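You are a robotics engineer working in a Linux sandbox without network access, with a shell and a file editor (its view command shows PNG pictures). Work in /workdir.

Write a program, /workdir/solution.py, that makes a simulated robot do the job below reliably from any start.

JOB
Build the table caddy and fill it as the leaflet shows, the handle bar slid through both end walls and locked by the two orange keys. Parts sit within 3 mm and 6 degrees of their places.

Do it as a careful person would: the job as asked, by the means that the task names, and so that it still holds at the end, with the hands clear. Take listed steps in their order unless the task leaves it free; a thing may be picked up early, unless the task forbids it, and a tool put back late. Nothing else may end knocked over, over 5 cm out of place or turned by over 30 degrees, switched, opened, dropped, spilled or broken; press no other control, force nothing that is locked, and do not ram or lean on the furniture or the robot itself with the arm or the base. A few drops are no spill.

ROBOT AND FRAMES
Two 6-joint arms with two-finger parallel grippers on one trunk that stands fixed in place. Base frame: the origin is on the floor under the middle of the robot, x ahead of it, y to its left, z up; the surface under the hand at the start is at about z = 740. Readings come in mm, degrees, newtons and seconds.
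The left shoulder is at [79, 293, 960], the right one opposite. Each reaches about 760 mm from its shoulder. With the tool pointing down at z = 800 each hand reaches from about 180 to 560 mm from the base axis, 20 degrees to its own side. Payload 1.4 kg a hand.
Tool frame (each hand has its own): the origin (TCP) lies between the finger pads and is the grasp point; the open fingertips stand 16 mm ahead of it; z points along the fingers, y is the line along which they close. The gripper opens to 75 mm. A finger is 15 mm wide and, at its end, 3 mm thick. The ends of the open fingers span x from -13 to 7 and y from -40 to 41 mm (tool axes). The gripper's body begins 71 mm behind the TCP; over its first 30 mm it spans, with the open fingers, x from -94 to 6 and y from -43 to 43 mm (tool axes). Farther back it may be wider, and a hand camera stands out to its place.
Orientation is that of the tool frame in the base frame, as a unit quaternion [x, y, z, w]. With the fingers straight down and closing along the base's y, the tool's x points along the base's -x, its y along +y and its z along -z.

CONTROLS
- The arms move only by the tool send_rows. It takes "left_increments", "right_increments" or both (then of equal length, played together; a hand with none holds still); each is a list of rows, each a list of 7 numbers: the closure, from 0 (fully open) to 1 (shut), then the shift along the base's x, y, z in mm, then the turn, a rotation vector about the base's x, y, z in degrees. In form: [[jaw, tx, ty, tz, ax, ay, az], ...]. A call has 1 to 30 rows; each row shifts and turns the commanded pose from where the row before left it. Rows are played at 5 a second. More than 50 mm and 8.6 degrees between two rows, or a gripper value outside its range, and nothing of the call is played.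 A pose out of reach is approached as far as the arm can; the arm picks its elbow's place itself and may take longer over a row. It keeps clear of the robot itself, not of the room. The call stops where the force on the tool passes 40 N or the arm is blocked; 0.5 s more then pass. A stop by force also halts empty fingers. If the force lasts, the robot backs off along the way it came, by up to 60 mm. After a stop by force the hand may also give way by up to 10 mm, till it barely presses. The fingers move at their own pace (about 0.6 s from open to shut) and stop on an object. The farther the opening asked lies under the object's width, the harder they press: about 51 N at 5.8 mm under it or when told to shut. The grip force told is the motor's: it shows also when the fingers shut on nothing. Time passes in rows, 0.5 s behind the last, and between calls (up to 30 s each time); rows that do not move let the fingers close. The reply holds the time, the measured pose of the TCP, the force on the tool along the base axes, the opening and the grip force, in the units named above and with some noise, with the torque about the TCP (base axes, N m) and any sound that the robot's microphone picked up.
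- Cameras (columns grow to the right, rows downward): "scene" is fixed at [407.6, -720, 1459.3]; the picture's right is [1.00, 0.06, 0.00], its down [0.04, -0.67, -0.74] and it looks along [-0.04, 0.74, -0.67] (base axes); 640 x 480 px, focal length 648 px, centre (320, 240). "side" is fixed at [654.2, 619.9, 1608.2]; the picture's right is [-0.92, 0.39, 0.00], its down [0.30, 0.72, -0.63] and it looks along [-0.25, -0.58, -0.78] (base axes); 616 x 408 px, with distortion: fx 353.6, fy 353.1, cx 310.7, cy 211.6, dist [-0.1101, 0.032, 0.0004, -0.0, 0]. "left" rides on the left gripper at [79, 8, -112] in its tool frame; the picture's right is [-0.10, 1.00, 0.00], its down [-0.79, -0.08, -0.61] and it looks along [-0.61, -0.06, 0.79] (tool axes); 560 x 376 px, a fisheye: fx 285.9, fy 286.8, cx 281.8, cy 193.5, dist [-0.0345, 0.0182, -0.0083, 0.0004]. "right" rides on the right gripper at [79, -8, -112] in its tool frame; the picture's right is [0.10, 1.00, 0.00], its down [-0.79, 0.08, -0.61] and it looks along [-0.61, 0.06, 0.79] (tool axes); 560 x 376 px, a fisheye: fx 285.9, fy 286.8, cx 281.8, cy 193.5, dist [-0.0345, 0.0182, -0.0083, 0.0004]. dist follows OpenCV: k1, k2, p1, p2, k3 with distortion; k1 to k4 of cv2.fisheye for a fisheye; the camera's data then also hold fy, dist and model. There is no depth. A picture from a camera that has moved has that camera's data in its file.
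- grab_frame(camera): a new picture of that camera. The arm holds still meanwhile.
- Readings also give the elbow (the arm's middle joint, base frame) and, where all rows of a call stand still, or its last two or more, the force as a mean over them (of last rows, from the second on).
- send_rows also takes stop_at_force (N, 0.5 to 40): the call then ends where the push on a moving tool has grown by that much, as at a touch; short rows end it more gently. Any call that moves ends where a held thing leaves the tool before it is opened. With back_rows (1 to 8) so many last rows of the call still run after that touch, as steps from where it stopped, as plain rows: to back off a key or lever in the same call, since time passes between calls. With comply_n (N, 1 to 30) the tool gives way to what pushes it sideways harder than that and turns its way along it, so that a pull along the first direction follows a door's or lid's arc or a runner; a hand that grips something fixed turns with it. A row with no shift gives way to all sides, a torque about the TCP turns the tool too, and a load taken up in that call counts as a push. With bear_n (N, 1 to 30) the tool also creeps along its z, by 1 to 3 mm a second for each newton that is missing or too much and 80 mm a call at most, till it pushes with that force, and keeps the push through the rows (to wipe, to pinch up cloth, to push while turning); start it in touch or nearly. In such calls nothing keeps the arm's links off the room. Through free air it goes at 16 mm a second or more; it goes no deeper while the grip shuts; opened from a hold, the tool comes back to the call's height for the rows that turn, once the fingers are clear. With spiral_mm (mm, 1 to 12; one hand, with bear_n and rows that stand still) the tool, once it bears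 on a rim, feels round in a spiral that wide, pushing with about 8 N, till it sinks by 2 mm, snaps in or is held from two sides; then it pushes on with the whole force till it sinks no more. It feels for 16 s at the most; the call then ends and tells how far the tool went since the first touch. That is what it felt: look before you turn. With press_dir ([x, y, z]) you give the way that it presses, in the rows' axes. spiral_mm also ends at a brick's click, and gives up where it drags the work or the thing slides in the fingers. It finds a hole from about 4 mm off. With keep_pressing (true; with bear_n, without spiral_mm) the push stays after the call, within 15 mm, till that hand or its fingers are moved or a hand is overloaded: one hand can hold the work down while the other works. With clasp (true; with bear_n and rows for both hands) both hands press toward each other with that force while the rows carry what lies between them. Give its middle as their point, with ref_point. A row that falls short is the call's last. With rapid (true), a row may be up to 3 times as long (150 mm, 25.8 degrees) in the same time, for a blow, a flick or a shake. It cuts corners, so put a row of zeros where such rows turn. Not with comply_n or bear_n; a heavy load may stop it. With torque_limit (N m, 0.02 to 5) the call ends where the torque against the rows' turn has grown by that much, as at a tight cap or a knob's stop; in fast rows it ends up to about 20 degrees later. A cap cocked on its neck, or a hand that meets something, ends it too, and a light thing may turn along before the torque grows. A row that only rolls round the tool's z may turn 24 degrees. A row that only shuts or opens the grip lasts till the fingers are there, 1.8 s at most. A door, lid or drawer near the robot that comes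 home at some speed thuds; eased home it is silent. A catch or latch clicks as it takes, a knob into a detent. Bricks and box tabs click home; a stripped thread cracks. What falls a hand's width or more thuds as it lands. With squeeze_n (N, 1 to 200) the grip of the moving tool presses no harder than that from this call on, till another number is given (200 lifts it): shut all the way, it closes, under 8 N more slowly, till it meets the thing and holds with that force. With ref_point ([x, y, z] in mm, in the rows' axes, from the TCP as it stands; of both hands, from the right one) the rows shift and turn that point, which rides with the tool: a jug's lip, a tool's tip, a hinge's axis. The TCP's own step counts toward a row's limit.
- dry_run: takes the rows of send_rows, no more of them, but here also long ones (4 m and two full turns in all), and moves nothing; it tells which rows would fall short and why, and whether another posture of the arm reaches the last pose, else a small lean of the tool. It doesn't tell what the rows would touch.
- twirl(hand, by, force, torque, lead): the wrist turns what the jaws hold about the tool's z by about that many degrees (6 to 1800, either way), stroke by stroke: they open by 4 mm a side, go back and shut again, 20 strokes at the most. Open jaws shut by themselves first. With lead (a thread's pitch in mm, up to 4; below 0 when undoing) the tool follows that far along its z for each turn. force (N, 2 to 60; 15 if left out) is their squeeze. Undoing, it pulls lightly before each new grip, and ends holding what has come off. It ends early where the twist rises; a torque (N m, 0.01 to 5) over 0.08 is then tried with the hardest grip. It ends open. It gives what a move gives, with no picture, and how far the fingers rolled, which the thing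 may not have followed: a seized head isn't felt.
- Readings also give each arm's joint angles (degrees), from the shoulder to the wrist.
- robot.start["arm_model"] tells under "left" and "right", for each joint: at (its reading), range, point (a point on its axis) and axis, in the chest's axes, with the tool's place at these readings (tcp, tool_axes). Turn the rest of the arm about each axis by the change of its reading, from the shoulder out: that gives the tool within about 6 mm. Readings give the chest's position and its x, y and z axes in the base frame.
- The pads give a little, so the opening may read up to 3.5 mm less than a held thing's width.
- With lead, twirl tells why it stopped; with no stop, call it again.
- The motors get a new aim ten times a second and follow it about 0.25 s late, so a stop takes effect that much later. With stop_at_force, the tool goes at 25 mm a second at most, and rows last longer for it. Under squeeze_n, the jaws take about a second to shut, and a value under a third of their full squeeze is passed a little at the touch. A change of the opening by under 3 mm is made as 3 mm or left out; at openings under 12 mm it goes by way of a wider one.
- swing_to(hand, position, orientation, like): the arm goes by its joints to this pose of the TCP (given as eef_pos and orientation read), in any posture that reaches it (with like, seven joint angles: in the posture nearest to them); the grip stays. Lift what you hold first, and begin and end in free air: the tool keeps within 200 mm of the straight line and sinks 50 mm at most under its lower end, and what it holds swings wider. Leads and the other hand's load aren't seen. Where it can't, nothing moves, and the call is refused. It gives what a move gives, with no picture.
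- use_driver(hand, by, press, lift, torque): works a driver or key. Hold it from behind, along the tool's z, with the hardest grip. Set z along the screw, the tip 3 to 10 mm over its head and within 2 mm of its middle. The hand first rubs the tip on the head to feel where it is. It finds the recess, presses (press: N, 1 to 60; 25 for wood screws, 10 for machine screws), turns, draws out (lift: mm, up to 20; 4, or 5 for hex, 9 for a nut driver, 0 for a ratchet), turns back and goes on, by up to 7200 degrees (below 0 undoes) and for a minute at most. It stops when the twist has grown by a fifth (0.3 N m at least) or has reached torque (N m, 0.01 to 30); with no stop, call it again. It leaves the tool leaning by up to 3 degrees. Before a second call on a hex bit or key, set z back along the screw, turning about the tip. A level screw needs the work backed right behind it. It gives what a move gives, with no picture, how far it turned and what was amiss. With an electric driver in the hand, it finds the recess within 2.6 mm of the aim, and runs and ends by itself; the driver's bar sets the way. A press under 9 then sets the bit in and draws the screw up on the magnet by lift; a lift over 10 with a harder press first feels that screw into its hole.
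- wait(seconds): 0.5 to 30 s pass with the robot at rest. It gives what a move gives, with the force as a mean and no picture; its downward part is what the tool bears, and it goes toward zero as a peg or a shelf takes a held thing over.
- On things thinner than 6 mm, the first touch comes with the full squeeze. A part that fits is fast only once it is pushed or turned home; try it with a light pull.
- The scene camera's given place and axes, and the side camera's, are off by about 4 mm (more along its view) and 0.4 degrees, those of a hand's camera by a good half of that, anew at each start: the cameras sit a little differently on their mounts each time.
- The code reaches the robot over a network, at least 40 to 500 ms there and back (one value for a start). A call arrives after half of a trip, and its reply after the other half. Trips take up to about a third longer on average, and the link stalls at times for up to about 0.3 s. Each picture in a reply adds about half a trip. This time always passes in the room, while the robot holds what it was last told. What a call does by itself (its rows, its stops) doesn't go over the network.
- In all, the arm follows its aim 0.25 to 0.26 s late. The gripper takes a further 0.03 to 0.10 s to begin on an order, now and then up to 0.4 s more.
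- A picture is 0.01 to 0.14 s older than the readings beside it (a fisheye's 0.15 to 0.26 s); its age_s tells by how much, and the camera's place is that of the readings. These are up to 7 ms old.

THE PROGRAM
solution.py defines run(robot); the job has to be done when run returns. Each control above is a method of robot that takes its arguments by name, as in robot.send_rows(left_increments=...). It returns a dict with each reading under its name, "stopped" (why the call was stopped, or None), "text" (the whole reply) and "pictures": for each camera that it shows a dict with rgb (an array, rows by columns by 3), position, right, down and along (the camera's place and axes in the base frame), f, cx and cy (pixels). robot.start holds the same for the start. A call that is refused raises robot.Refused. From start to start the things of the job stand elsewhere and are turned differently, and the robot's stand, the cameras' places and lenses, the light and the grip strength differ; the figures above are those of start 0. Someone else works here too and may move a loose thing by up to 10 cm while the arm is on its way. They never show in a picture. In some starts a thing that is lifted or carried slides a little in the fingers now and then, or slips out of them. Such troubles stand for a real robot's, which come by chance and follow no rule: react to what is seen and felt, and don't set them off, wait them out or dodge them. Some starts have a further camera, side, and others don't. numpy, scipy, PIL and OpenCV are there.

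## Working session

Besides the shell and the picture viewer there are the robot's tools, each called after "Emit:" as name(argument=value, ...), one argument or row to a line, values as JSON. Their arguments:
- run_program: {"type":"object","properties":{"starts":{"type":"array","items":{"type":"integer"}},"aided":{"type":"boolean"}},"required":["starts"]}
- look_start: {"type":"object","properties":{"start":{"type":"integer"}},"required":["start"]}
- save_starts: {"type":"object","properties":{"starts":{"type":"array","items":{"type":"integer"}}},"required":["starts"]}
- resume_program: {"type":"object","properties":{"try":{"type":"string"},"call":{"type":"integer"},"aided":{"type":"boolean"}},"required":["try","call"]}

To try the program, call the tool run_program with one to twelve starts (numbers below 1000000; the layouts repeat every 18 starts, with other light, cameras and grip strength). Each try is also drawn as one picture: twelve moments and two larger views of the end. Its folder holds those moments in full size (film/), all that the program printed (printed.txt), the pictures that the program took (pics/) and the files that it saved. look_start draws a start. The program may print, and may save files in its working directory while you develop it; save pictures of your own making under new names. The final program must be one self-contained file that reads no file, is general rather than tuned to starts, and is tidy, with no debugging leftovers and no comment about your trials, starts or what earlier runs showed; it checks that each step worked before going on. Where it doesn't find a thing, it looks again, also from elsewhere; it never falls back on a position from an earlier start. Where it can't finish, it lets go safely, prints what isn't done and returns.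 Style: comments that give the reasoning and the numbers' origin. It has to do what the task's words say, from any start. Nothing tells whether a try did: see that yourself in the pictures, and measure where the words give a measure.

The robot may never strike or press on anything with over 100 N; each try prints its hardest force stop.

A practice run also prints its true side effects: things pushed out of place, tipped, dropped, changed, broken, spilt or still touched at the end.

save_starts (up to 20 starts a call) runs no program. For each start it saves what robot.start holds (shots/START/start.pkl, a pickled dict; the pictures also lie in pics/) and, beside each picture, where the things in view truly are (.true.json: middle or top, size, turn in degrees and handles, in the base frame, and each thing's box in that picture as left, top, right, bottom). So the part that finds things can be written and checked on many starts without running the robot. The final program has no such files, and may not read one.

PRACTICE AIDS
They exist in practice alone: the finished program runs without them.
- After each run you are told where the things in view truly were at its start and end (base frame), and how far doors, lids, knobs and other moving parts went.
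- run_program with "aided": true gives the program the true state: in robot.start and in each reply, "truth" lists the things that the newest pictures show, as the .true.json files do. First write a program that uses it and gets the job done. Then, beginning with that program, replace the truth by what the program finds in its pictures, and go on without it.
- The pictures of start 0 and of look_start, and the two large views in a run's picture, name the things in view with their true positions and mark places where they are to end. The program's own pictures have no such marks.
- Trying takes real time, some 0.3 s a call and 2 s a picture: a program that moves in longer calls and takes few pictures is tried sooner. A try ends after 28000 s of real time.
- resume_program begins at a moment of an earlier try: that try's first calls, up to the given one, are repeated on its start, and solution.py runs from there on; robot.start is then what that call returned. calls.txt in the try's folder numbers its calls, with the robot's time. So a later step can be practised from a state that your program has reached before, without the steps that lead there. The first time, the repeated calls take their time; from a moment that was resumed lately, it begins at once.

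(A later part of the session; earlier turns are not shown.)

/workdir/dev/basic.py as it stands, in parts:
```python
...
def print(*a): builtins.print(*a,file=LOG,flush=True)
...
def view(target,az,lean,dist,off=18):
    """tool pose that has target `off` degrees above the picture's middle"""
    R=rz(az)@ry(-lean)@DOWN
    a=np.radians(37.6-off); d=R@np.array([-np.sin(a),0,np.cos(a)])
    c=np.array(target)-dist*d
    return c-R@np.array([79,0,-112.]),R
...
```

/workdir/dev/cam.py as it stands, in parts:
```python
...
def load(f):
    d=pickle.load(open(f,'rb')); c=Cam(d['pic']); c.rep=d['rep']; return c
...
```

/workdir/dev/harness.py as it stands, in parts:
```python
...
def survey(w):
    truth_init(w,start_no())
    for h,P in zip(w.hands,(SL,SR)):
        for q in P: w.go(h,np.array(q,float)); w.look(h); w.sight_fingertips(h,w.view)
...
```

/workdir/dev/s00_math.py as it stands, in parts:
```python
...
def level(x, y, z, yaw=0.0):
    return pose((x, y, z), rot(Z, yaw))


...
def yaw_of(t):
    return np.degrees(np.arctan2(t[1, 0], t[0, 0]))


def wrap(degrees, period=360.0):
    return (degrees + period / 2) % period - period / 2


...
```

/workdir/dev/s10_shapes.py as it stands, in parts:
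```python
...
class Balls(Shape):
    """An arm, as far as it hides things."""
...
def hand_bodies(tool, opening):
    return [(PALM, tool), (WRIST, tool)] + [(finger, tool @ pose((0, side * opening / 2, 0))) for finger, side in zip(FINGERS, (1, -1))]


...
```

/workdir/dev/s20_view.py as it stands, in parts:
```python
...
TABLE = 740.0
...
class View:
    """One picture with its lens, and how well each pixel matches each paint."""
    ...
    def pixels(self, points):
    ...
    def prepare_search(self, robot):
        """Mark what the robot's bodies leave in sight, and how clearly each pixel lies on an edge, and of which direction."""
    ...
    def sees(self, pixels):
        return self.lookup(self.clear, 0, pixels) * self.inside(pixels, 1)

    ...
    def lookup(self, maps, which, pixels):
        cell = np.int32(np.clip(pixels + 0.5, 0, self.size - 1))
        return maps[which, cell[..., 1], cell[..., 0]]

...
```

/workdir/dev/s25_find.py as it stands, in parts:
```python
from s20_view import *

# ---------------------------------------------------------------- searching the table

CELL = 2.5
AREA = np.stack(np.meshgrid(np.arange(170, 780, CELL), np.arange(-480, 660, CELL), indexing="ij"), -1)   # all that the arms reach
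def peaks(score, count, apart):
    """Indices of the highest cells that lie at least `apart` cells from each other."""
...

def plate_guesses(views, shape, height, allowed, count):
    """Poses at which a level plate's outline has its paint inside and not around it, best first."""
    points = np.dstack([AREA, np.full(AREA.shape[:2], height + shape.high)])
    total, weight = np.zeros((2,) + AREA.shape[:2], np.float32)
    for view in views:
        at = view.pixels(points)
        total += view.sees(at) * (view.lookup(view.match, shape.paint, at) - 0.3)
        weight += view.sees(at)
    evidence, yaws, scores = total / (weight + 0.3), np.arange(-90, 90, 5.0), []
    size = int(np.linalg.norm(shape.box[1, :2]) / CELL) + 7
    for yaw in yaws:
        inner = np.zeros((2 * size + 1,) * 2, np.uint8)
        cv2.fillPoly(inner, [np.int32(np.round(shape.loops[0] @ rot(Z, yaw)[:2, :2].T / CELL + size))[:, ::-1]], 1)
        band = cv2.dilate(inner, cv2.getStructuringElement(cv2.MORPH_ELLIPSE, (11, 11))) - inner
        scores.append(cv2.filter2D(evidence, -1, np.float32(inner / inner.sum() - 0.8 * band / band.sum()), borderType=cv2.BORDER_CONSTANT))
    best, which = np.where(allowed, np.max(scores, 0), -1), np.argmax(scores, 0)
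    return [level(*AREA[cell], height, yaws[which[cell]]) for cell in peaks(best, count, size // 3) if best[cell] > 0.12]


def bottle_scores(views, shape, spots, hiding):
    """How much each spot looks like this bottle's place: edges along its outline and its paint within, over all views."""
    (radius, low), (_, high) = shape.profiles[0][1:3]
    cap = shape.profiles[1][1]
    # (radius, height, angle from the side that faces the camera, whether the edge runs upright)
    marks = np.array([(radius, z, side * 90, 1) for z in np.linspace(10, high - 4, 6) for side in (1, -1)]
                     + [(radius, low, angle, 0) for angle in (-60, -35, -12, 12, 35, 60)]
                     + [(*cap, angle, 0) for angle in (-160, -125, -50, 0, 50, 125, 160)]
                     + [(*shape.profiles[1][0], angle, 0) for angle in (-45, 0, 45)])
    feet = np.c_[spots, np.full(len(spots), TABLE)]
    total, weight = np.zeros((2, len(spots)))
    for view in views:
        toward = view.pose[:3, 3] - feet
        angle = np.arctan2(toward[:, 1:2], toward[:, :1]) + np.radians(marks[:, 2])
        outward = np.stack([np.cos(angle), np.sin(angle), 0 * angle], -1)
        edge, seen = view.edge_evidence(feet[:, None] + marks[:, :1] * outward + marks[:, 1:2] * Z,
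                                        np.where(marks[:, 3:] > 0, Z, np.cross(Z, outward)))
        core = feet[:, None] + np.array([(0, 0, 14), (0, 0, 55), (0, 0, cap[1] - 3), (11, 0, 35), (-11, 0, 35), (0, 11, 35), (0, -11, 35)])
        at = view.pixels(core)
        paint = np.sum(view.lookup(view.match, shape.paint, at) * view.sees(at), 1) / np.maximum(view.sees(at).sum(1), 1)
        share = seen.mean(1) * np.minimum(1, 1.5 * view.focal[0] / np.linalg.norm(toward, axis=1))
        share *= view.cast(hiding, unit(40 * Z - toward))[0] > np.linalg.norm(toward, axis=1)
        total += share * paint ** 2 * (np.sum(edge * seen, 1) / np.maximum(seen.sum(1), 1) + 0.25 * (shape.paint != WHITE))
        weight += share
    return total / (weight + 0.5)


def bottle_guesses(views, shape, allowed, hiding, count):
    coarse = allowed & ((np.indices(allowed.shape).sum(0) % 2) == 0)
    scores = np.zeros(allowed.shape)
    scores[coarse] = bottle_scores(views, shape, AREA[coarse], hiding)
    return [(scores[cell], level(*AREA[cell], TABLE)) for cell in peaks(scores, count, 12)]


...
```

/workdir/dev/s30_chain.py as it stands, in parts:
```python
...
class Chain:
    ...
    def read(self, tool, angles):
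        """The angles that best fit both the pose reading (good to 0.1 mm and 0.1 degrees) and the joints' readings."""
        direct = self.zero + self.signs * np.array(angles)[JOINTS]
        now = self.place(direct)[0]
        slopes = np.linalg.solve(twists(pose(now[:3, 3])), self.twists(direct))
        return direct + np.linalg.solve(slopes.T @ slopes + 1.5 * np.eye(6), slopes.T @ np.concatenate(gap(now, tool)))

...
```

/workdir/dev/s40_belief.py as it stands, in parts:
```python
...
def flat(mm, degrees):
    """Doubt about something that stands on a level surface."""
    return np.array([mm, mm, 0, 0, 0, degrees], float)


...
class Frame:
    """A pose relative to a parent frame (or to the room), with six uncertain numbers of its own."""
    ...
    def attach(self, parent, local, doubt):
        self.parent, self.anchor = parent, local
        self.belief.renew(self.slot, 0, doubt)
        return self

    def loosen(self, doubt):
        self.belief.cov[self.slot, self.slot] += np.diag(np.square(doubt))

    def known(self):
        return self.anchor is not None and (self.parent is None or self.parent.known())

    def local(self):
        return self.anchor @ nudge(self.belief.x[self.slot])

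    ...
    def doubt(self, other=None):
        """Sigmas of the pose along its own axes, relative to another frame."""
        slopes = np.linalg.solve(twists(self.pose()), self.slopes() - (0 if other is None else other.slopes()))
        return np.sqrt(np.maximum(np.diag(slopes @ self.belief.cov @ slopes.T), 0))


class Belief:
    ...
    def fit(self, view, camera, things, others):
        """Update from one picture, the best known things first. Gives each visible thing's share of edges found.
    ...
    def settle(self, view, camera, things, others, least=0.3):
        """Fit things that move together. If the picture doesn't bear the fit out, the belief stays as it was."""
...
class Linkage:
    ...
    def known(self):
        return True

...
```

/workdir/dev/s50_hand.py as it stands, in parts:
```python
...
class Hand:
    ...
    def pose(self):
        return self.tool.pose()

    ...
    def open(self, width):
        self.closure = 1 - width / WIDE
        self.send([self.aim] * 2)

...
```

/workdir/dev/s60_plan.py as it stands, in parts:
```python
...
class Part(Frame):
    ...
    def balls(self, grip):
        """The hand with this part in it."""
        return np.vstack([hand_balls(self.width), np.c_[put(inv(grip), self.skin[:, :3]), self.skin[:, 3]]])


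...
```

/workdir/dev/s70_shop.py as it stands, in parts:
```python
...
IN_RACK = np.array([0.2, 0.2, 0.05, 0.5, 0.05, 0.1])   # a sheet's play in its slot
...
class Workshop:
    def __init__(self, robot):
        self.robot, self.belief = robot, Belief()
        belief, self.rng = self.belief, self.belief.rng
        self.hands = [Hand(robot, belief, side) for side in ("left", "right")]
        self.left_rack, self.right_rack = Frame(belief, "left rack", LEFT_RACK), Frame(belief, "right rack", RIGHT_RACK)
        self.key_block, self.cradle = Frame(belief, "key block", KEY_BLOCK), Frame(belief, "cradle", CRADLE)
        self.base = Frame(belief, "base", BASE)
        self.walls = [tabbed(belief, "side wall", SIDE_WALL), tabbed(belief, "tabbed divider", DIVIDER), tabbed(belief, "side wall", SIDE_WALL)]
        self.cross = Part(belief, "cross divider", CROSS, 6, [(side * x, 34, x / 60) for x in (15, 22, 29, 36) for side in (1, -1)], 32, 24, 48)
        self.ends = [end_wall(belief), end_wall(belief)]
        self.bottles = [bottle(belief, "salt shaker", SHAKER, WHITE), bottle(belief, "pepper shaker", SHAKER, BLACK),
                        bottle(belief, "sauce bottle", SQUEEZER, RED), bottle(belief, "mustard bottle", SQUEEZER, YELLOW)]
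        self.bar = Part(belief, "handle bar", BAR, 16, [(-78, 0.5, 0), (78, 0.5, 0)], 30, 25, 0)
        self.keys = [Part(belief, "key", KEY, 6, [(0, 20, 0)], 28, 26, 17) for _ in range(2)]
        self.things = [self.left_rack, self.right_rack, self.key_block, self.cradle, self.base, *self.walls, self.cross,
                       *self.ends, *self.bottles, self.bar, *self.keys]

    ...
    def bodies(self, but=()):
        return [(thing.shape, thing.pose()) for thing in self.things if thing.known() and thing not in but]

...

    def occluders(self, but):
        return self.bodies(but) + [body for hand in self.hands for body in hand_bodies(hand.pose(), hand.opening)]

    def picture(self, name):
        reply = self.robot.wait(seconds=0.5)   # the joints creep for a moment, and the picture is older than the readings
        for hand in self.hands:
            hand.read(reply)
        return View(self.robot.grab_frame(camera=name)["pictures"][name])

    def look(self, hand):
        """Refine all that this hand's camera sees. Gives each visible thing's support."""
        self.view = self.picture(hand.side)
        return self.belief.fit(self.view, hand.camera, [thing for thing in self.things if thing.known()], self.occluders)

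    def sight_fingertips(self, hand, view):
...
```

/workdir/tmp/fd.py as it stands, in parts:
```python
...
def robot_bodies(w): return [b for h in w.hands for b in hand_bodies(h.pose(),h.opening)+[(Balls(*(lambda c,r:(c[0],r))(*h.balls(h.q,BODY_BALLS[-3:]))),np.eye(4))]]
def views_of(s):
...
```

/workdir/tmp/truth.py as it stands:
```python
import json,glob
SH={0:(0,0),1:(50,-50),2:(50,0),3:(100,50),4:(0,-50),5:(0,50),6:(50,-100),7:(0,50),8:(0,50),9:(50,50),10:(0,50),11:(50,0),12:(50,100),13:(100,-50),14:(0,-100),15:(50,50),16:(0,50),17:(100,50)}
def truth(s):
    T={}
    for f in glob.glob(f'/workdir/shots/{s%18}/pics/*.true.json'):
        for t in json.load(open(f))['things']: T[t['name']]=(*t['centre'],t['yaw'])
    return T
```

View /workdir/tmp/a.png

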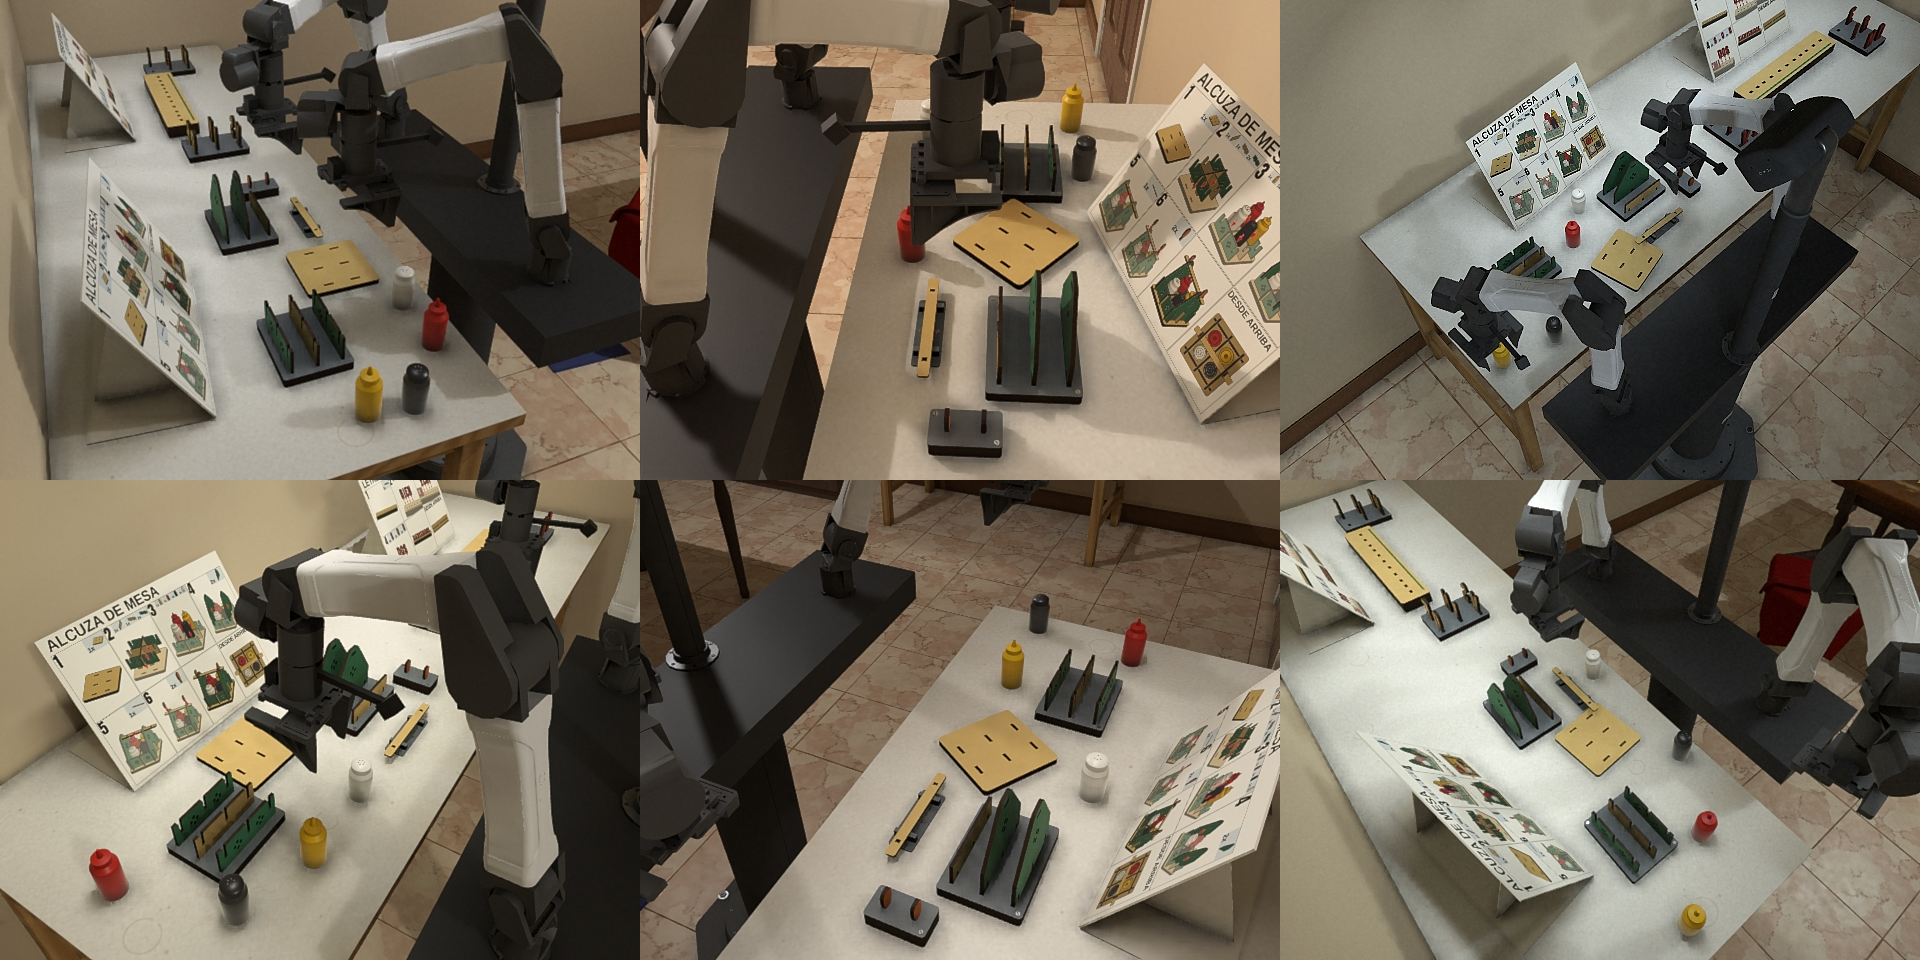

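```bash
cd /workdir; export OMP_NUM_THREADS=1; python - <<'E'
import re
s=open('dev/s25_find.py').read()
a=s.index('def plate_guesses'); b=s.index('def bottle_scores')
s=s[:a]+'''def stencil(bodies):
    """Weighted points (x, y, z, paint, weight) for a stand and the sheets in it: each has its paint on it and not around it."""
    points, floor = [], put(bodies[0][1], (0, 0, bodies[0][0].high))[2]
    for shape, place in bodies:
        upright = shape.axes[2, 2] == 0
        inner = np.pad(shape.mask[::16, ::16], 6)   # cells of 2 mm
        weights = inner / inner.sum()
        band = cv2.dilate(inner, cv2.getStructuringElement(cv2.MORPH_ELLIPSE, (11, 11))) - inner
        weights -= (0.3 if upright else 0.8) * band / band.sum()   # behind an upright sheet there may well be another
        rows, columns = np.nonzero(weights)
        spots = put(place @ shape.axes, np.c_[shape.box[0, :2] + 2 * (np.c_[columns, rows] - 6), np.full(len(rows), 0 if upright else shape.high)])
        shown = spots[:, 2] > floor - 0.1
        if upright:
            spots[:, 2] = floor + 7 + 14 * ((spots[:, 2] - floor) // 14)   # in layers
        points.append(np.c_[spots, np.full(len(spots), shape.paint), weights[rows, columns] / weights[inner > 0][shown[inner[rows, columns] > 0]].sum()][shown])
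    return np.vstack(points) / (1, 1, 1, 1, len(bodies))


def stencil_guesses(view, bodies, allowed, count):
    """Where on the table the picture best matches these bodies: (score, pose), best first."""
    points = stencil(bodies)
    size, yaws = int(np.linalg.norm(points[:, :2], axis=1).max() / CELL) + 1, np.arange(-180, 180, 7.5)
    scores = np.zeros((len(yaws),) + allowed.shape, np.float32)
    for height, paint in np.unique(points[:, 2:4], axis=0):
        layer = points[(points[:, 2] == height) & (points[:, 3] == paint)]
        at = view.pixels(np.dstack([AREA, np.full(allowed.shape, height)]))
        evidence = np.float32(view.sees(at) * (view.lookup(view.match, int(paint), at) - 0.3))
        for score, yaw in zip(scores, yaws):
            kernel = np.zeros((2 * size + 1,) * 2, np.float32)
            np.add.at(kernel, tuple(np.int32(np.round(layer[:, :3] @ rot(Z, yaw)[:2].T / CELL)).T + size), layer[:, 4])
            score += cv2.filter2D(evidence, -1, kernel, borderType=cv2.BORDER_CONSTANT)
    best, which = np.where(allowed, scores.max(0), -1), scores.argmax(0)
    return [(best[cell], level(*AREA[cell], 0, yaws[which[cell]])) for cell in peaks(best, count, size // 3)]


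'''+s[b:]
s=s.replace('CELL = 2.5','CELL = 3.5')
s=s.replace('''    coarse = allowed & ((np.indices(allowed.shape).sum(0) % 2) == 0)
    scores = np.zeros(allowed.shape)
    scores[coarse] = bottle_scores(views, shape, AREA[coarse], hiding)
''','''    middles = np.dstack([AREA, np.full(allowed.shape, TABLE + 45)])
    painted = [view.lookup(view.match, shape.paint, at) * view.sees(at) for view in views for at in [view.pixels(middles)]]
    worth, scores = allowed & (np.max(painted, 0) > 0.4), np.zeros(allowed.shape)
    scores[worth] = bottle_scores(views, shape, AREA[worth], hiding)
''').replace('peaks(scores, count, 12)','peaks(scores, count, 9)')
open('dev/s25_find.py','w').write(s)
E
cat > tmp/fd4.py <<'E'
from fd import *
import os
def get(s):
    f=f'/tmp/v{s}.pk'
    if not os.path.exists(f):
        w,S,V=views_of(s)
        for v in V+[S]: v.fitted=[]
        w.robot=None
        for h in w.hands: h.robot=None
        pickle.dump((w,S,[V[i] for i in (0,1,2,3,6,7)]),open(f,'wb'))
    return pickle.load(open(f,'rb'))
if __name__=='__main__':
  for s in map(int,sys.argv[1:]):
    w,S,V=get(s); A=np.ones(AREA.shape[:2],bool)
    for t in (w.left_rack,w.right_rack,w.key_block,w.base,w.bar):
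        F=level(*t.pose()[:2,3],0,yaw_of(t.pose())); B=[(u.shape,inv(F)@u.pose()) for u in [t]+[u for u in w.things if u.parent is t]]
        o=[]; t0=time.time()
        for v in [S]+V:
            v.pose=v.told
            g=stencil_guesses(v,B,A,4); d=[np.linalg.norm(p[:2,3]-t.pose()[:2,3]) for _,p in g]; i=int(np.argmin(d))
            o.append('#%d %.2f/%.2f %2.0f %3.0f'%(i,g[i][0],max(sc for (sc,_),e in zip(g,d) if e>70 or 1 and e!=d[i]),d[i],wrap(yaw_of(g[i][1])-yaw_of(t.pose()),360 if t is w.right_rack else 180)) if d[i]<70 else '   ----/%.2f      '%g[0][0])
        print(s,t.name[:5].ljust(5),'%.1fs'%((time.time()-t0)/7),' | '.join(o),flush=True)
E
(python tmp/fd4.py 0 1 > tmp/o1.txt 2>&1 &  python tmp/fd4.py 2 3 > tmp/o2.txt 2>&1; wait); cat tmp/o1.txt tmp/o2.txt
```

```text
0 left  2.2s #0 0.15/0.13  2  -0 |    ----/0.32       | #0 0.48/0.27  6  -0 |    ----/0.35       | #0 0.48/0.27 10  -0 |    ----/0.28       | #0 0.42/0.26  7  -0
0 right 3.8s #0 0.34/0.24  4   0 | #0 0.44/0.32 44  -7 | #0 0.49/0.28 15   0 | #1 0.26/0.47 17  -7 | #0 0.32/0.23 22   8 | #0 0.44/0.27 33  -7 | #0 0.42/0.26 12   0
0 key b 0.6s #0 0.15/0.08  5   0 | #3 0.18/0.40 16  23 | #0 0.37/0.14 26   8 | #3 0.15/0.41 14  75 |    ----/0.08       | #0 0.50/0.26 13   0 | #0 0.40/0.14 16   8
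0 base  0.2s #0 0.74/0.35  4  -2 | #3 0.33/0.45 53 -32 | #0 0.72/0.35 10  -2 | #0 0.50/0.41 46 -10 | #0 0.74/0.36 15  -2 | #0 0.24/0.24 56  -2 | #2 0.21/0.24  6  88
0 handl 0.2s #0 0.79/0.64  7  -0 | #2 0.54/0.69 38  -8 | #0 0.71/0.59 17  -0 |    ----/0.59       |    ----/0.51       | #1 0.50/0.51 35  -8 | #0 0.71/0.56 10  -0
1 left  2.4s    ----/0.26       | #0 0.47/0.35  8  -0 | #0 0.43/0.22 22  -0 | #0 0.36/0.27  5  -0 | #0 0.46/0.26 38  -0 | #0 0.30/0.26  8  -0 | #0 0.35/0.22 38  -0
1 right 4.0s #2 0.25/0.50 17   8 | #0 0.52/0.27  4   0 | #3 0.23/0.40 47 -180 | #0 0.50/0.27  7   0 | #1 0.19/0.22 58  15 | #0 0.50/0.26 11   0 | #3 0.20/0.41 39  53
1 key b 0.7s #0 0.28/0.15 33  -0 | #0 0.54/0.27  3  -0 |    ----/0.13       | #0 0.55/0.20  3  -0 |    ----/0.08       |    ----/0.09       |    ----/0.07      
1 base  0.3s #3 0.33/0.67 12 -90 | #0 0.59/0.38  3   0 | #2 0.32/0.51 21 -90 | #0 0.63/0.38  3   0 | #3 0.15/0.18  8  15 | #0 0.54/0.39  7 -90 | #0 0.67/0.39 43   0
1 handl 0.2s    ----/0.68       | #0 0.61/0.58  4   2 | #3 0.46/0.55 37  -6 | #0 0.59/0.53  4   2 |    ----/0.68       | #1 0.55/0.56 10   2 | #2 0.48/0.57 57   2
2 left  2.2s #0 0.44/0.26  4  -0 | #2 0.27/0.43 30  -8 | #0 0.45/0.25 29  -0 | #0 0.37/0.26  9  -0 | #0 0.44/0.28  2  -0 | #0 0.39/0.30 28  -0 | #0 0.40/0.21 16  -0
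2 right 3.8s #0 0.41/0.29  4   0 | #0 0.47/0.26  7   0 | #0 0.40/0.25  7   0 | #0 0.41/0.22 16   0 | #0 0.44/0.32 30   8 | #0 0.39/0.23 11   0 | #1 0.23/0.25 13   8
2 key b 0.6s #0 0.52/0.20  4   0 | #0 0.53/0.19  8   0 | #0 0.49/0.16 12  15 | #0 0.49/0.18 23   8 |    ----/0.09       | #0 0.50/0.25 12   0 | #0 0.30/0.11 22  15
2 base  0.2s #0 0.74/0.36  3  -2 | #0 0.50/0.36 27 -85 | #0 0.49/0.37  9 -85 | #0 0.70/0.33  7   5 | #0 0.45/0.30 29  13 | #0 0.68/0.33 15 -85 | #0 0.63/0.34  1   5
2 handl 0.2s #0 0.66/0.57  5  -0 | #1 0.53/0.56 11  -0 | #1 0.56/0.60  4  -0 | #0 0.56/0.52 12  -0 |    ----/0.52       |    ----/0.62       | #0 0.54/0.49  8  -0
3 left  2.3s #0 0.29/0.17 14  -0 | #0 0.40/0.31 49  -0 | #0 0.38/0.21 17  -0 | #2 0.21/0.22 45  -8 | #0 0.37/0.24 22  -0 | #1 0.19/0.21 46  -8 | #1 0.16/0.25 14  -0
3 right 4.4s #0 0.51/0.25  8   0 | #0 0.41/0.25 24   0 | #0 0.34/0.26 26   8 | #0 0.33/0.22  2   0 | #0 0.46/0.26 39   8 | #0 0.32/0.22 22   0 |    ----/0.19      
3 key b 0.6s #0 0.53/0.20  4   0 | #0 0.56/0.20 14   0 | #1 0.20/0.55 14  15 | #0 0.52/0.20  4   0 | #2 0.08/0.24 28  23 | #0 0.54/0.21 12   0 | #3 0.16/0.51 34  60
3 base  0.2s #0 0.74/0.37 14  -4 | #2 0.38/0.63 31  -4 | #0 0.77/0.39  9   4 | #0 0.68/0.38 20  -4 | #2 0.35/0.73 18   4 | #0 0.26/0.22  6  71 | #0 0.35/0.31 25   4
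3 handl 0.2s #0 0.65/0.49 12  -0 | #0 0.64/0.52 22  -0 | #0 0.60/0.59 19   7 | #0 0.61/0.51  7  -8 | #2 0.43/0.53 26  -0 |    ----/0.60       | #2 0.48/0.53  8  -0
```

```bash
cd /workdir; export OMP_NUM_THREADS=1; python - <<'E'
s=open('dev/s25_find.py').read()
a=s.index('def stencil_guesses'); b=s.index('def bottle_scores')
s=s[:a]+'''def stencil_guesses(views, bodies, allowed):
    """Where on the table each picture best matches these bodies: (score, view, pose), best first."""
    points = stencil(bodies)
    layers, layer = np.unique(points[:, 2:4], axis=0, return_inverse=True)
    size, yaws = (210, 360), np.arange(-180, 180, 7.5)   # AREA with a margin, so that nothing wraps round
    evidence = fft.rfft2(np.float32([[view.sees(at) * (view.lookup(view.match, int(paint), at) - 0.3) for height, paint in layers
                                      for at in [view.pixels(np.dstack([AREA, np.full(allowed.shape, height)]))]] for view in views]), size)
    best, which = np.zeros((2, len(views)) + allowed.shape)
    for yaw in yaws:
        kernel = np.zeros((len(layers),) + size, np.float32)
        np.add.at(kernel, (layer, *np.int32(np.round(-points[:, :3] @ rot(Z, yaw)[:2].T / CELL)).T), points[:, 4])
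        score = fft.irfft2(np.einsum("vlij,lij->vij", evidence, fft.rfft2(kernel)), size)[:, :allowed.shape[0], :allowed.shape[1]] * allowed
        which[score > best] = yaw
        best = np.maximum(best, score)
    return sorted([(scores[cell], view, level(*AREA[cell], 0, turns[cell])) for view, scores, turns in zip(views, best, which)
                   for cell in peaks(scores, 3, 10) if scores[cell] > 0.15], key=lambda guess: -guess[0])


'''+s[b:]
s=s.replace('from s20_view import *\n','from s20_view import *\nfrom scipy import fft\n')
open('dev/s25_find.py','w').write(s)

s=open('dev/s70_shop.py').read()
s=s.replace('''        self.things = [self.left_rack''','''        for sheet, y in zip(self.walls, (-45, 0, 45)):
            sheet.attach(self.left_rack, level(0, y, 0), IN_RACK)
        for sheet, y in zip([self.cross] + self.ends, (-45, 0, 45)):
            sheet.attach(self.right_rack, level(0, y, -12), IN_RACK)
        for key, y in zip(self.keys, (-22, 22)):
            key.attach(self.key_block, level(0, y, 0), IN_RACK)
        self.things = [self.left_rack''')
s=s.replace('''    def occluders(self, but):
        return self.bodies(but) + [body for hand in self.hands for body in hand_bodies(hand.pose(), hand.opening)]
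''','''    def robot_bodies(self):
        links = [(Balls(centres[0], radii), np.eye(4)) for centres, radii in (hand.balls(hand.q, BODY_BALLS[-3:]) for hand in self.hands)]
        return links + [body for hand in self.hands for body in hand_bodies(hand.pose(), hand.opening)]

    def occluders(self, but):
        return self.bodies(but) + self.robot_bodies()
''')
s=s.replace('''        reply = self.robot.wait(seconds=0.5)   # the joints creep for a moment, and the picture is older than the readings
        for hand in self.hands:
            hand.read(reply)
        return View(self.robot.grab_frame(camera=name)["pictures"][name])
''','''        readings = self.robot.wait(seconds=0.5)   # the joints creep for a moment, and the picture is older than the readings
        view = View(self.robot.grab_frame(camera=name)["pictures"][name])
        view.readings, view.camera = readings, self.cameras[name]
        self.recall(view)
        return view

    def recall(self, view):
        """Set the arms' model to the moment of this picture."""
        for hand in self.hands:
            hand.read(view.readings)
        view.pose = view.camera.pose()

    def refine(self, view, things=None):
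        """Fit all known things in a picture. Gives each visible thing's support."""
        self.recall(view)
        return self.belief.fit(view, view.camera, [thing for thing in things or self.things if thing.known()], self.occluders)
''')
s=s.replace('''        """Refine all that this hand's camera sees. Gives each visible thing's support."""
        self.view = self.picture(hand.side)
        return self.belief.fit(self.view, hand.camera, [thing for thing in self.things if thing.known()], self.occluders)
''','''        self.view = self.picture(hand.side)
        return self.refine(self.view)
''')
s=s.replace('''        self.left_rack, self.right_rack = Frame''','''        self.cameras = {hand.side: hand.camera for hand in self.hands}
        self.cameras["scene"] = Frame(belief).attach(None, View(robot.start["pictures"]["scene"]).told, np.array([4, 4, 7, 0.4, 0.4, 0.4]))
        self.left_rack, self.right_rack = Frame''')
open('dev/s70_shop.py','w').write(s)

s=open('dev/s40_belief.py').read()
s=s.replace('''    def loosen(self, doubt):''','''    def spot(self, place, doubt, camera, height):
        """Put the frame where a camera sees it stand: if that camera is off, so is the frame, along the rays that meet `height`."""
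        belief, slopes, point = self.belief, camera.slopes(), np.r_[place[:2, 3], height]
        self.attach(None, place, doubt)
        ray, moves = point - camera.pose()[:3, 3], slopes[:3] + np.cross(slopes[3:].T, point).T
        follows = np.zeros((6, len(belief.x)))
        follows[:2], follows[5] = (place[:3, :3].T @ (moves - np.outer(ray / ray[2], moves[2])))[:2], np.degrees(slopes[5]) * (doubt[5] > 0)
        belief.cov[self.slot] += follows @ belief.cov
        belief.cov[:, self.slot] += belief.cov @ follows.T

    def loosen(self, doubt):''')
open('dev/s40_belief.py','w').write(s)
E
cat > dev/s75_scout.py <<'E'
from s70_shop import *

# ---------------------------------------------------------------- finding things


class Scout(Workshop):
    def family(self, thing):
        return [thing] + [other for other in self.things if other.parent is thing]

    def bears_out(self, thing, view, place):
        """Fit a thing, with what stands in it, from a guess. Gives the share of its edges found, a few edges counting for less."""
        self.recall(view)
        thing.spot(place, flat(5, 0 if isinstance(thing.shape, Bottle) else 4), view.camera, place[2, 3])
        count = len(view.fitted)
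        self.belief.settle(view, view.camera, self.family(thing), self.occluders, least=0)
        found = view.fitted.pop()["found"] if len(view.fitted) > count else []
        return np.sum(found) / (len(found) + 25)
E
cat > tmp/fd5.py <<'E'
import sys; sys.path.insert(0,'dev')
from harness import *
from s75_scout import *
class R: pass
def load(s):
    d=pickle.load(open(f'runs/009_start{s}/survey.pk','rb')); r=R(); r.start=d['start']; w=Scout(r); V=[]
    L=[x for x in d['views'] if x['cam']!='scene'][::-1]
    for x in [L[i] for i in (0,1,2,3,6,7)]+[x for x in d['views'] if x['cam']=='scene']:
        v=View(x['pic']); v.readings=x['rep']; v.camera=w.cameras[x['cam']]; v.name=x['cam']; w.recall(v); v.prepare_search(w.robot_bodies()); V.append(v)
    return w,V
if __name__=='__main__':
  for s in map(int,sys.argv[1:]):
    w,V=load(s); A=np.ones(AREA.shape[:2],bool); dx,dy=SH[s]; T=truth(s)
    for t,z,tr in ((w.left_rack,758,(470+dx,250+dy,-90)),(w.right_rack,758,(470+dx,-155+dy,-90)),(w.key_block,764,(385+dx,-295+dy,-90)),(w.base,752,np.array(T['caddy base'])[[0,1,3]]),(w.bar,758,(325+dx,-130+dy,-90))):
        t0=time.time()
        B=[(t.shape,pose((0,0,z)))]+[(u.shape,pose((0,0,z))@u.local()) for u in w.family(t)[1:]]
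        for v in V: w.recall(v)
        g=stencil_guesses(V,B,A); t1=time.time(); o=[]
        for sc,v,p in g[:8]:
          for turn_ in (0,90) if t is w.base else (0,):
            x,c=w.belief.x.copy(),w.belief.cov.copy()
            u=w.bears_out(t,v,p@level(0,0,z,turn_)); e=np.linalg.norm(t.pose()[:2,3]-tr[:2]); a=abs(wrap(yaw_of(t.pose())-tr[2],360 if t is w.right_rack else 180))
            o.append('%s%s%.2f:%.2f'%('+' if e<60 and a<12 else '!',v.name[0],sc,u)); w.belief.x,w.belief.cov=x,c; t.anchor=None
        print(s,t.name[:5].ljust(5),'%.1f %.1fs'%(t1-t0,time.time()-t1),' '.join(o),flush=True)
E
(python tmp/fd5.py 0 1 2 > tmp/o1.txt 2>&1 &  python tmp/fd5.py 3 4 5 > tmp/o2.txt 2>&1; wait); cat tmp/o1.txt tmp/o2.txt
```

```text
0 left  1.2 1.1s +l0.47:0.69 +l0.47:0.69 +l0.42:0.66 !r0.36:0.70 +r0.36:0.68 !r0.34:0.64 +r0.32:0.64 +r0.30:0.36
0 right 1.8 1.0s +l0.51:0.74 +r0.49:0.74 +r0.45:0.71 +r0.45:0.69 +l0.42:0.76 !r0.36:0.29 +s0.34:0.84 +l0.34:0.76
0 key b 0.6 0.5s +r0.49:0.80 +r0.42:0.78 +r0.41:0.58 !l0.37:0.71 +l0.30:0.71 !r0.25:0.28 +r0.21:0.33 !r0.20:0.18
0 base  0.3 1.2s +l0.74:0.69 !l0.74:0.63 +l0.74:0.68 !l0.74:0.64 +s0.74:0.78 !s0.74:0.66 +r0.53:0.69 !r0.53:0.63 +r0.45:0.66 !r0.45:0.64 !r0.43:0.64 +r0.43:0.66 !r0.41:0.33 !r0.41:0.33 !r0.36:0.37 +r0.36:0.32
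0 handl 0.3 0.4s +s0.79:0.78 +l0.71:0.73 +l0.70:0.71 !r0.68:0.42 +s0.61:0.61 +r0.60:0.75 +s0.60:0.62 !l0.58:0.50
1 left  1.3 1.0s +r0.48:0.74 +l0.44:0.71 +l0.41:0.71 +r0.36:0.62 +l0.34:0.66 !r0.34:0.15 !r0.32:0.23 +r0.29:0.72
1 right 1.7 1.0s +r0.53:0.75 +s0.50:0.75 +r0.50:0.76 +r0.50:0.78 +l0.42:0.76 +l0.40:0.72 +s0.29:0.77 !l0.29:0.75
1 key b 0.6 0.5s +r0.58:0.83 +r0.57:0.83 +s0.30:0.78 !r0.26:0.53 +r0.20:0.31 !r0.19:0.14 +r0.18:0.31
1 base  0.3 1.2s +s0.67:0.62 !s0.67:0.54 +l0.66:0.62 !l0.66:0.62 +r0.63:0.61 !r0.63:0.47 +r0.59:0.61 !r0.59:0.50 +r0.54:0.64 !r0.54:0.60 +l0.50:0.55 !l0.50:0.53 +r0.40:0.35 !r0.40:0.31 !s0.40:0.50 !s0.40:0.24
1 handl 0.3 0.5s !l0.69:0.48 !s0.68:0.66 !s0.66:0.64 !l0.63:0.43 +r0.61:0.68 !s0.61:0.60 !l0.59:0.02 +r0.58:0.18
2 left  1.2 1.1s +l0.45:0.69 +l0.44:0.72 +s0.44:0.73 +r0.43:0.68 +l0.40:0.65 +r0.39:0.76 +r0.38:0.62 +r0.32:0.70
2 right 1.7 1.1s +r0.48:0.65 +l0.45:0.78 +r0.42:0.60 +s0.41:0.79 +r0.41:0.76 +l0.40:0.72 !l0.35:0.24 !l0.32:0.27
2 key b 0.5 0.5s +r0.53:0.81 +r0.53:0.84 +s0.52:0.85 +r0.51:0.84 +l0.45:0.81 !l0.33:0.69 !r0.21:0.23 !r0.20:0.33
2 base  0.3 1.0s +s0.74:0.64 !s0.74:0.60 +r0.69:0.55 !r0.69:0.52 !r0.68:0.59 +r0.68:0.60 +l0.63:0.56 !l0.63:0.57 !r0.49:0.40 +r0.49:0.39 !l0.48:0.51 +l0.48:0.52 +l0.46:0.39 !l0.46:0.55 !l0.37:0.21 !l0.37:0.22
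2 handl 0.2 0.4s +s0.66:0.68 !r0.61:0.42 +l0.59:0.68 +l0.58:0.01 +r0.58:0.76 !s0.57:0.49 +r0.55:0.03 +s0.55:0.60
3 left  1.3 1.0s !r0.41:0.70 +l0.38:0.73 +l0.38:0.74 +r0.33:0.65 !r0.33:0.02 +s0.29:0.66 +l0.24:0.70 !r0.23:0.11
3 right 1.6 1.0s +s0.51:0.73 +l0.46:0.83 +r0.42:0.65 +r0.36:0.85 +l0.35:0.78 +r0.33:0.68 !l0.28:0.85 +s0.28:0.39
3 key b 0.6 0.5s +l0.58:0.84 +r0.53:0.78 +s0.53:0.81 +r0.51:0.86 +r0.51:0.85 +l0.45:0.81 !l0.26:0.61 +s0.20:0.30
3 base  0.3 1.1s +l0.77:0.66 !l0.77:0.65 +s0.74:0.76 !s0.74:0.68 +r0.73:0.65 !r0.73:0.63 +l0.72:0.67 !l0.72:0.65 !r0.68:0.64 +r0.68:0.69 !r0.38:0.26 !r0.38:0.20 +l0.38:0.38 !l0.38:0.28 !r0.38:0.08 !r0.38:0.19
3 handl 0.3 0.5s +s0.65:0.74 +r0.64:0.74 !l0.63:0.47 !r0.60:0.38 !r0.59:0.21 +r0.59:0.65 +l0.57:0.72 !r0.56:0.33
4 left  1.2 1.0s +l0.49:0.71 +l0.48:0.75 +s0.43:0.68 !r0.41:0.71 !r0.41:0.72 +l0.39:0.68 +r0.37:0.71 +r0.34:0.71
4 right 1.6 1.0s +r0.50:0.76 +l0.50:0.83 +r0.49:0.75 +l0.49:0.79 +r0.48:0.74 +s0.40:0.72 !s0.32:0.49 !l0.31:0.23
4 key b 0.8 0.5s +l0.36:0.69 +l0.33:0.66 +r0.30:0.68 +r0.30:0.54 +r0.28:0.74 !r0.19:0.33 !r0.18:0.05 +s0.17:0.61
4 base  0.3 1.1s +s0.74:0.63 !s0.74:0.58 +l0.74:0.62 !l0.74:0.62 +r0.65:0.56 !r0.65:0.52 !l0.63:0.52 +l0.63:0.62 !r0.57:0.54 +r0.57:0.53 !r0.52:0.58 +r0.52:0.61 !l0.45:0.32 +l0.45:0.21 !l0.43:0.61 +l0.43:0.68
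4 handl 0.2 0.4s +s0.77:0.74 +l0.72:0.73 !s0.67:0.46 !s0.66:0.42 +l0.65:0.73 +r0.65:0.78 !r0.61:0.56 !l0.60:0.32
5 left  1.2 1.0s +l0.49:0.73 +r0.48:0.72 +l0.46:0.66 +r0.45:0.74 +s0.44:0.72 +l0.38:0.64 +r0.36:0.64 !r0.36:0.40
5 right 1.7 1.0s +r0.52:0.77 +r0.51:0.75 +l0.49:0.72 !l0.38:0.70 +s0.38:0.69 +l0.37:0.72 +r0.30:0.16 +r0.30:0.35
5 key b 0.5 0.5s +r0.60:0.86 +r0.53:0.81 +r0.41:0.69 +r0.24:0.58 +r0.23:0.36 +l0.22:0.73 +r0.20:0.35 +r0.19:0.31
5 base  0.3 1.1s +l0.77:0.59 !l0.77:0.59 +s0.76:0.68 !s0.76:0.65 +r0.74:0.67 !r0.74:0.67 +l0.73:0.65 !l0.73:0.63 +r0.72:0.60 !r0.72:0.60 !s0.43:0.25 +s0.43:0.20 !l0.43:0.28 !l0.43:0.19 !l0.42:0.39 +l0.42:0.21
5 handl 0.3 0.4s +s0.71:0.73 +l0.70:0.74 !r0.66:0.58 +r0.66:0.75 +l0.66:0.71 !s0.64:0.52 +l0.62:0.53 !r0.58:0.25
```

```bash
cd /workdir; export OMP_NUM_THREADS=1; grep -ho "saltsh:[0-9]*" runs/01[5-9]*/log.txt | cut -d: -f2 | sort -n | uniq -c | tr '\n' ' '; echo; grep -ho "pepper:[0-9]*" runs/01[5-9]*/log.txt | cut -d: -f2 | sort -n | uniq -c | tr '\n' ' '; echo; tail -30 runs/019_start4/log.txt | cut -c1-220; cat shots/4/pics/000_scene.json; ls runs/019_start4; sed -n 1,5p runs/019_start4/printed.txt
```

```text
      1 5       1 20       2 22       1 30       1 35       1 37       1 41       1 42       1 43       1 46       1 52       1 53       3 55       1 56       1 57       2 58       2 60       1 61       2 63       2 64       1 66       2 67       3 69       1 70       1 71       1 72       3 73       2 74       1 75       1 76       1 77       1 78       1 79       4 80       1 82       1 83       1 84       1 92       4 100 
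      2 0       1 21       1 35       1 38       1 40       1 43       1 45       1 48       1 50       1 53       1 54       2 56       1 59       1 60       1 63       1 75       1 77       1 81       1 85       1 86       1 89       1 90       2 91       2 92       3 93       2 94       5 95       6 96       2 98       1 100 
[129 233s] cross divider right [28.43 -0.   41.66] [-0.64  0.   -0.77] F
[132 239s]   look r leftra:50 rightr:98 base:91 sidewa:51 tabbed:78 sidewa:94 crossd:87 endwal:0 endwal:78 pepper:91 mustar:64 handle:81 keyblo:72 key:78 key:100
[137 247s]   look r rightr:69 base:88 sidewa:15 tabbed:70 sidewa:84 crossd:48 endwal:6 endwal:58 pepper:53 mustar:66 handle:56 keyblo:0 key:100 key:75
[145 272s]   look l keyblo:95 base:98 sidewa:90 tabbed:90 sidewa:90 endwal:13 endwal:88 saltsh:100 key:28 key:59 crossd:86
[147 275s]   look r leftra:94 base:93 sidewa:88 tabbed:91 sidewa:84 crossd:54 saltsh:43 sauceb:66 mustar:71
[150 280s] gate 48 [-0.19  0.01 51.44 -0.1   0.03  0.04] [-0.52 -0.41 41.27 -0.15 -0.05  0.05] F [-1.2, -1.6, 0.4]
[153 283s]   look l keyblo:95 base:100 sidewa:89 tabbed:83 sidewa:95 crossd:88 endwal:0 endwal:83 saltsh:100 key:36 key:59
[155 286s]   look r leftra:97 base:95 sidewa:76 tabbed:94 sidewa:84 crossd:70 saltsh:55 mustar:60
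[156 289s] gate 26 [-0.12 -0.45 29.93 -0.12 -0.2  -0.04] [ 0.25  0.13 20.04  0.28  0.12  0.07] F [-0.1, -0.1, 1.3]
[159 293s]   look l keyblo:100 base:99 sidewa:90 tabbed:91 sidewa:89 crossd:78 endwal:0 endwal:83 saltsh:100 key:47 key:76
[161 295s]   look r leftra:100 base:96 sidewa:70 tabbed:78 sidewa:78 saltsh:92 mustar:100 handle:66
[161 295s] home [-0.47  0.16  0.06  0.06  0.44 -0.21] F
[164 301s] CHECKPOINT 164 cross
[164 301s] salt shaker left [ 0.    0.   82.45] [ 0.  0. -1.] F
[167 307s]   look l leftra:97 base:100 sidewa:71 tabbed:66 crossd:78 saltsh:5
[167 307s] Traceback (most recent call last):
  File "/workdir/dev/harness.py", line 60, in run
    try: body(Proxy(robot))
         ~~~~^^^^^^^^^^^^^^
  File "solution.py", line 8, in run
    for p,xy in zip(w.bottles,((-28,-28),(28,-28),(-28,28),(28,28))): w.fit_part(p,level(*xy,0),[48]); checkpoint(w,p.name)
                                                                      ~~~~~~~~~~^^^^^^^^^^^^^^^^^^^^^
  File "/workdir/dev/s85_build.py", line 51, in fit_part
    self.take(hand, part, grip)
    ~~~~~~~~~^^^^^^^^^^^^^^^^^^
  File "/workdir/dev/s80_hold.py", line 40, in take
    raise Trouble(f"the {part.name} isn't where it was")
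s50_hand.Trouble: the salt shaker isn't where it was

[167 307s] real 356 s
{"position": [756.8, 1006.5, 1538.2], "right": [-0.9296, 0.3687, 0.0], "down": [0.2027, 0.511, -0.8353], "along": [-0.308, -0.7765, -0.5498], "f": 659.4, "cx": 320.0, "cy": 240.0, "age_s": 0.05}calls.txt
ck
film
film.png
log.txt
ov
pics
printed.txt
solution.py
```

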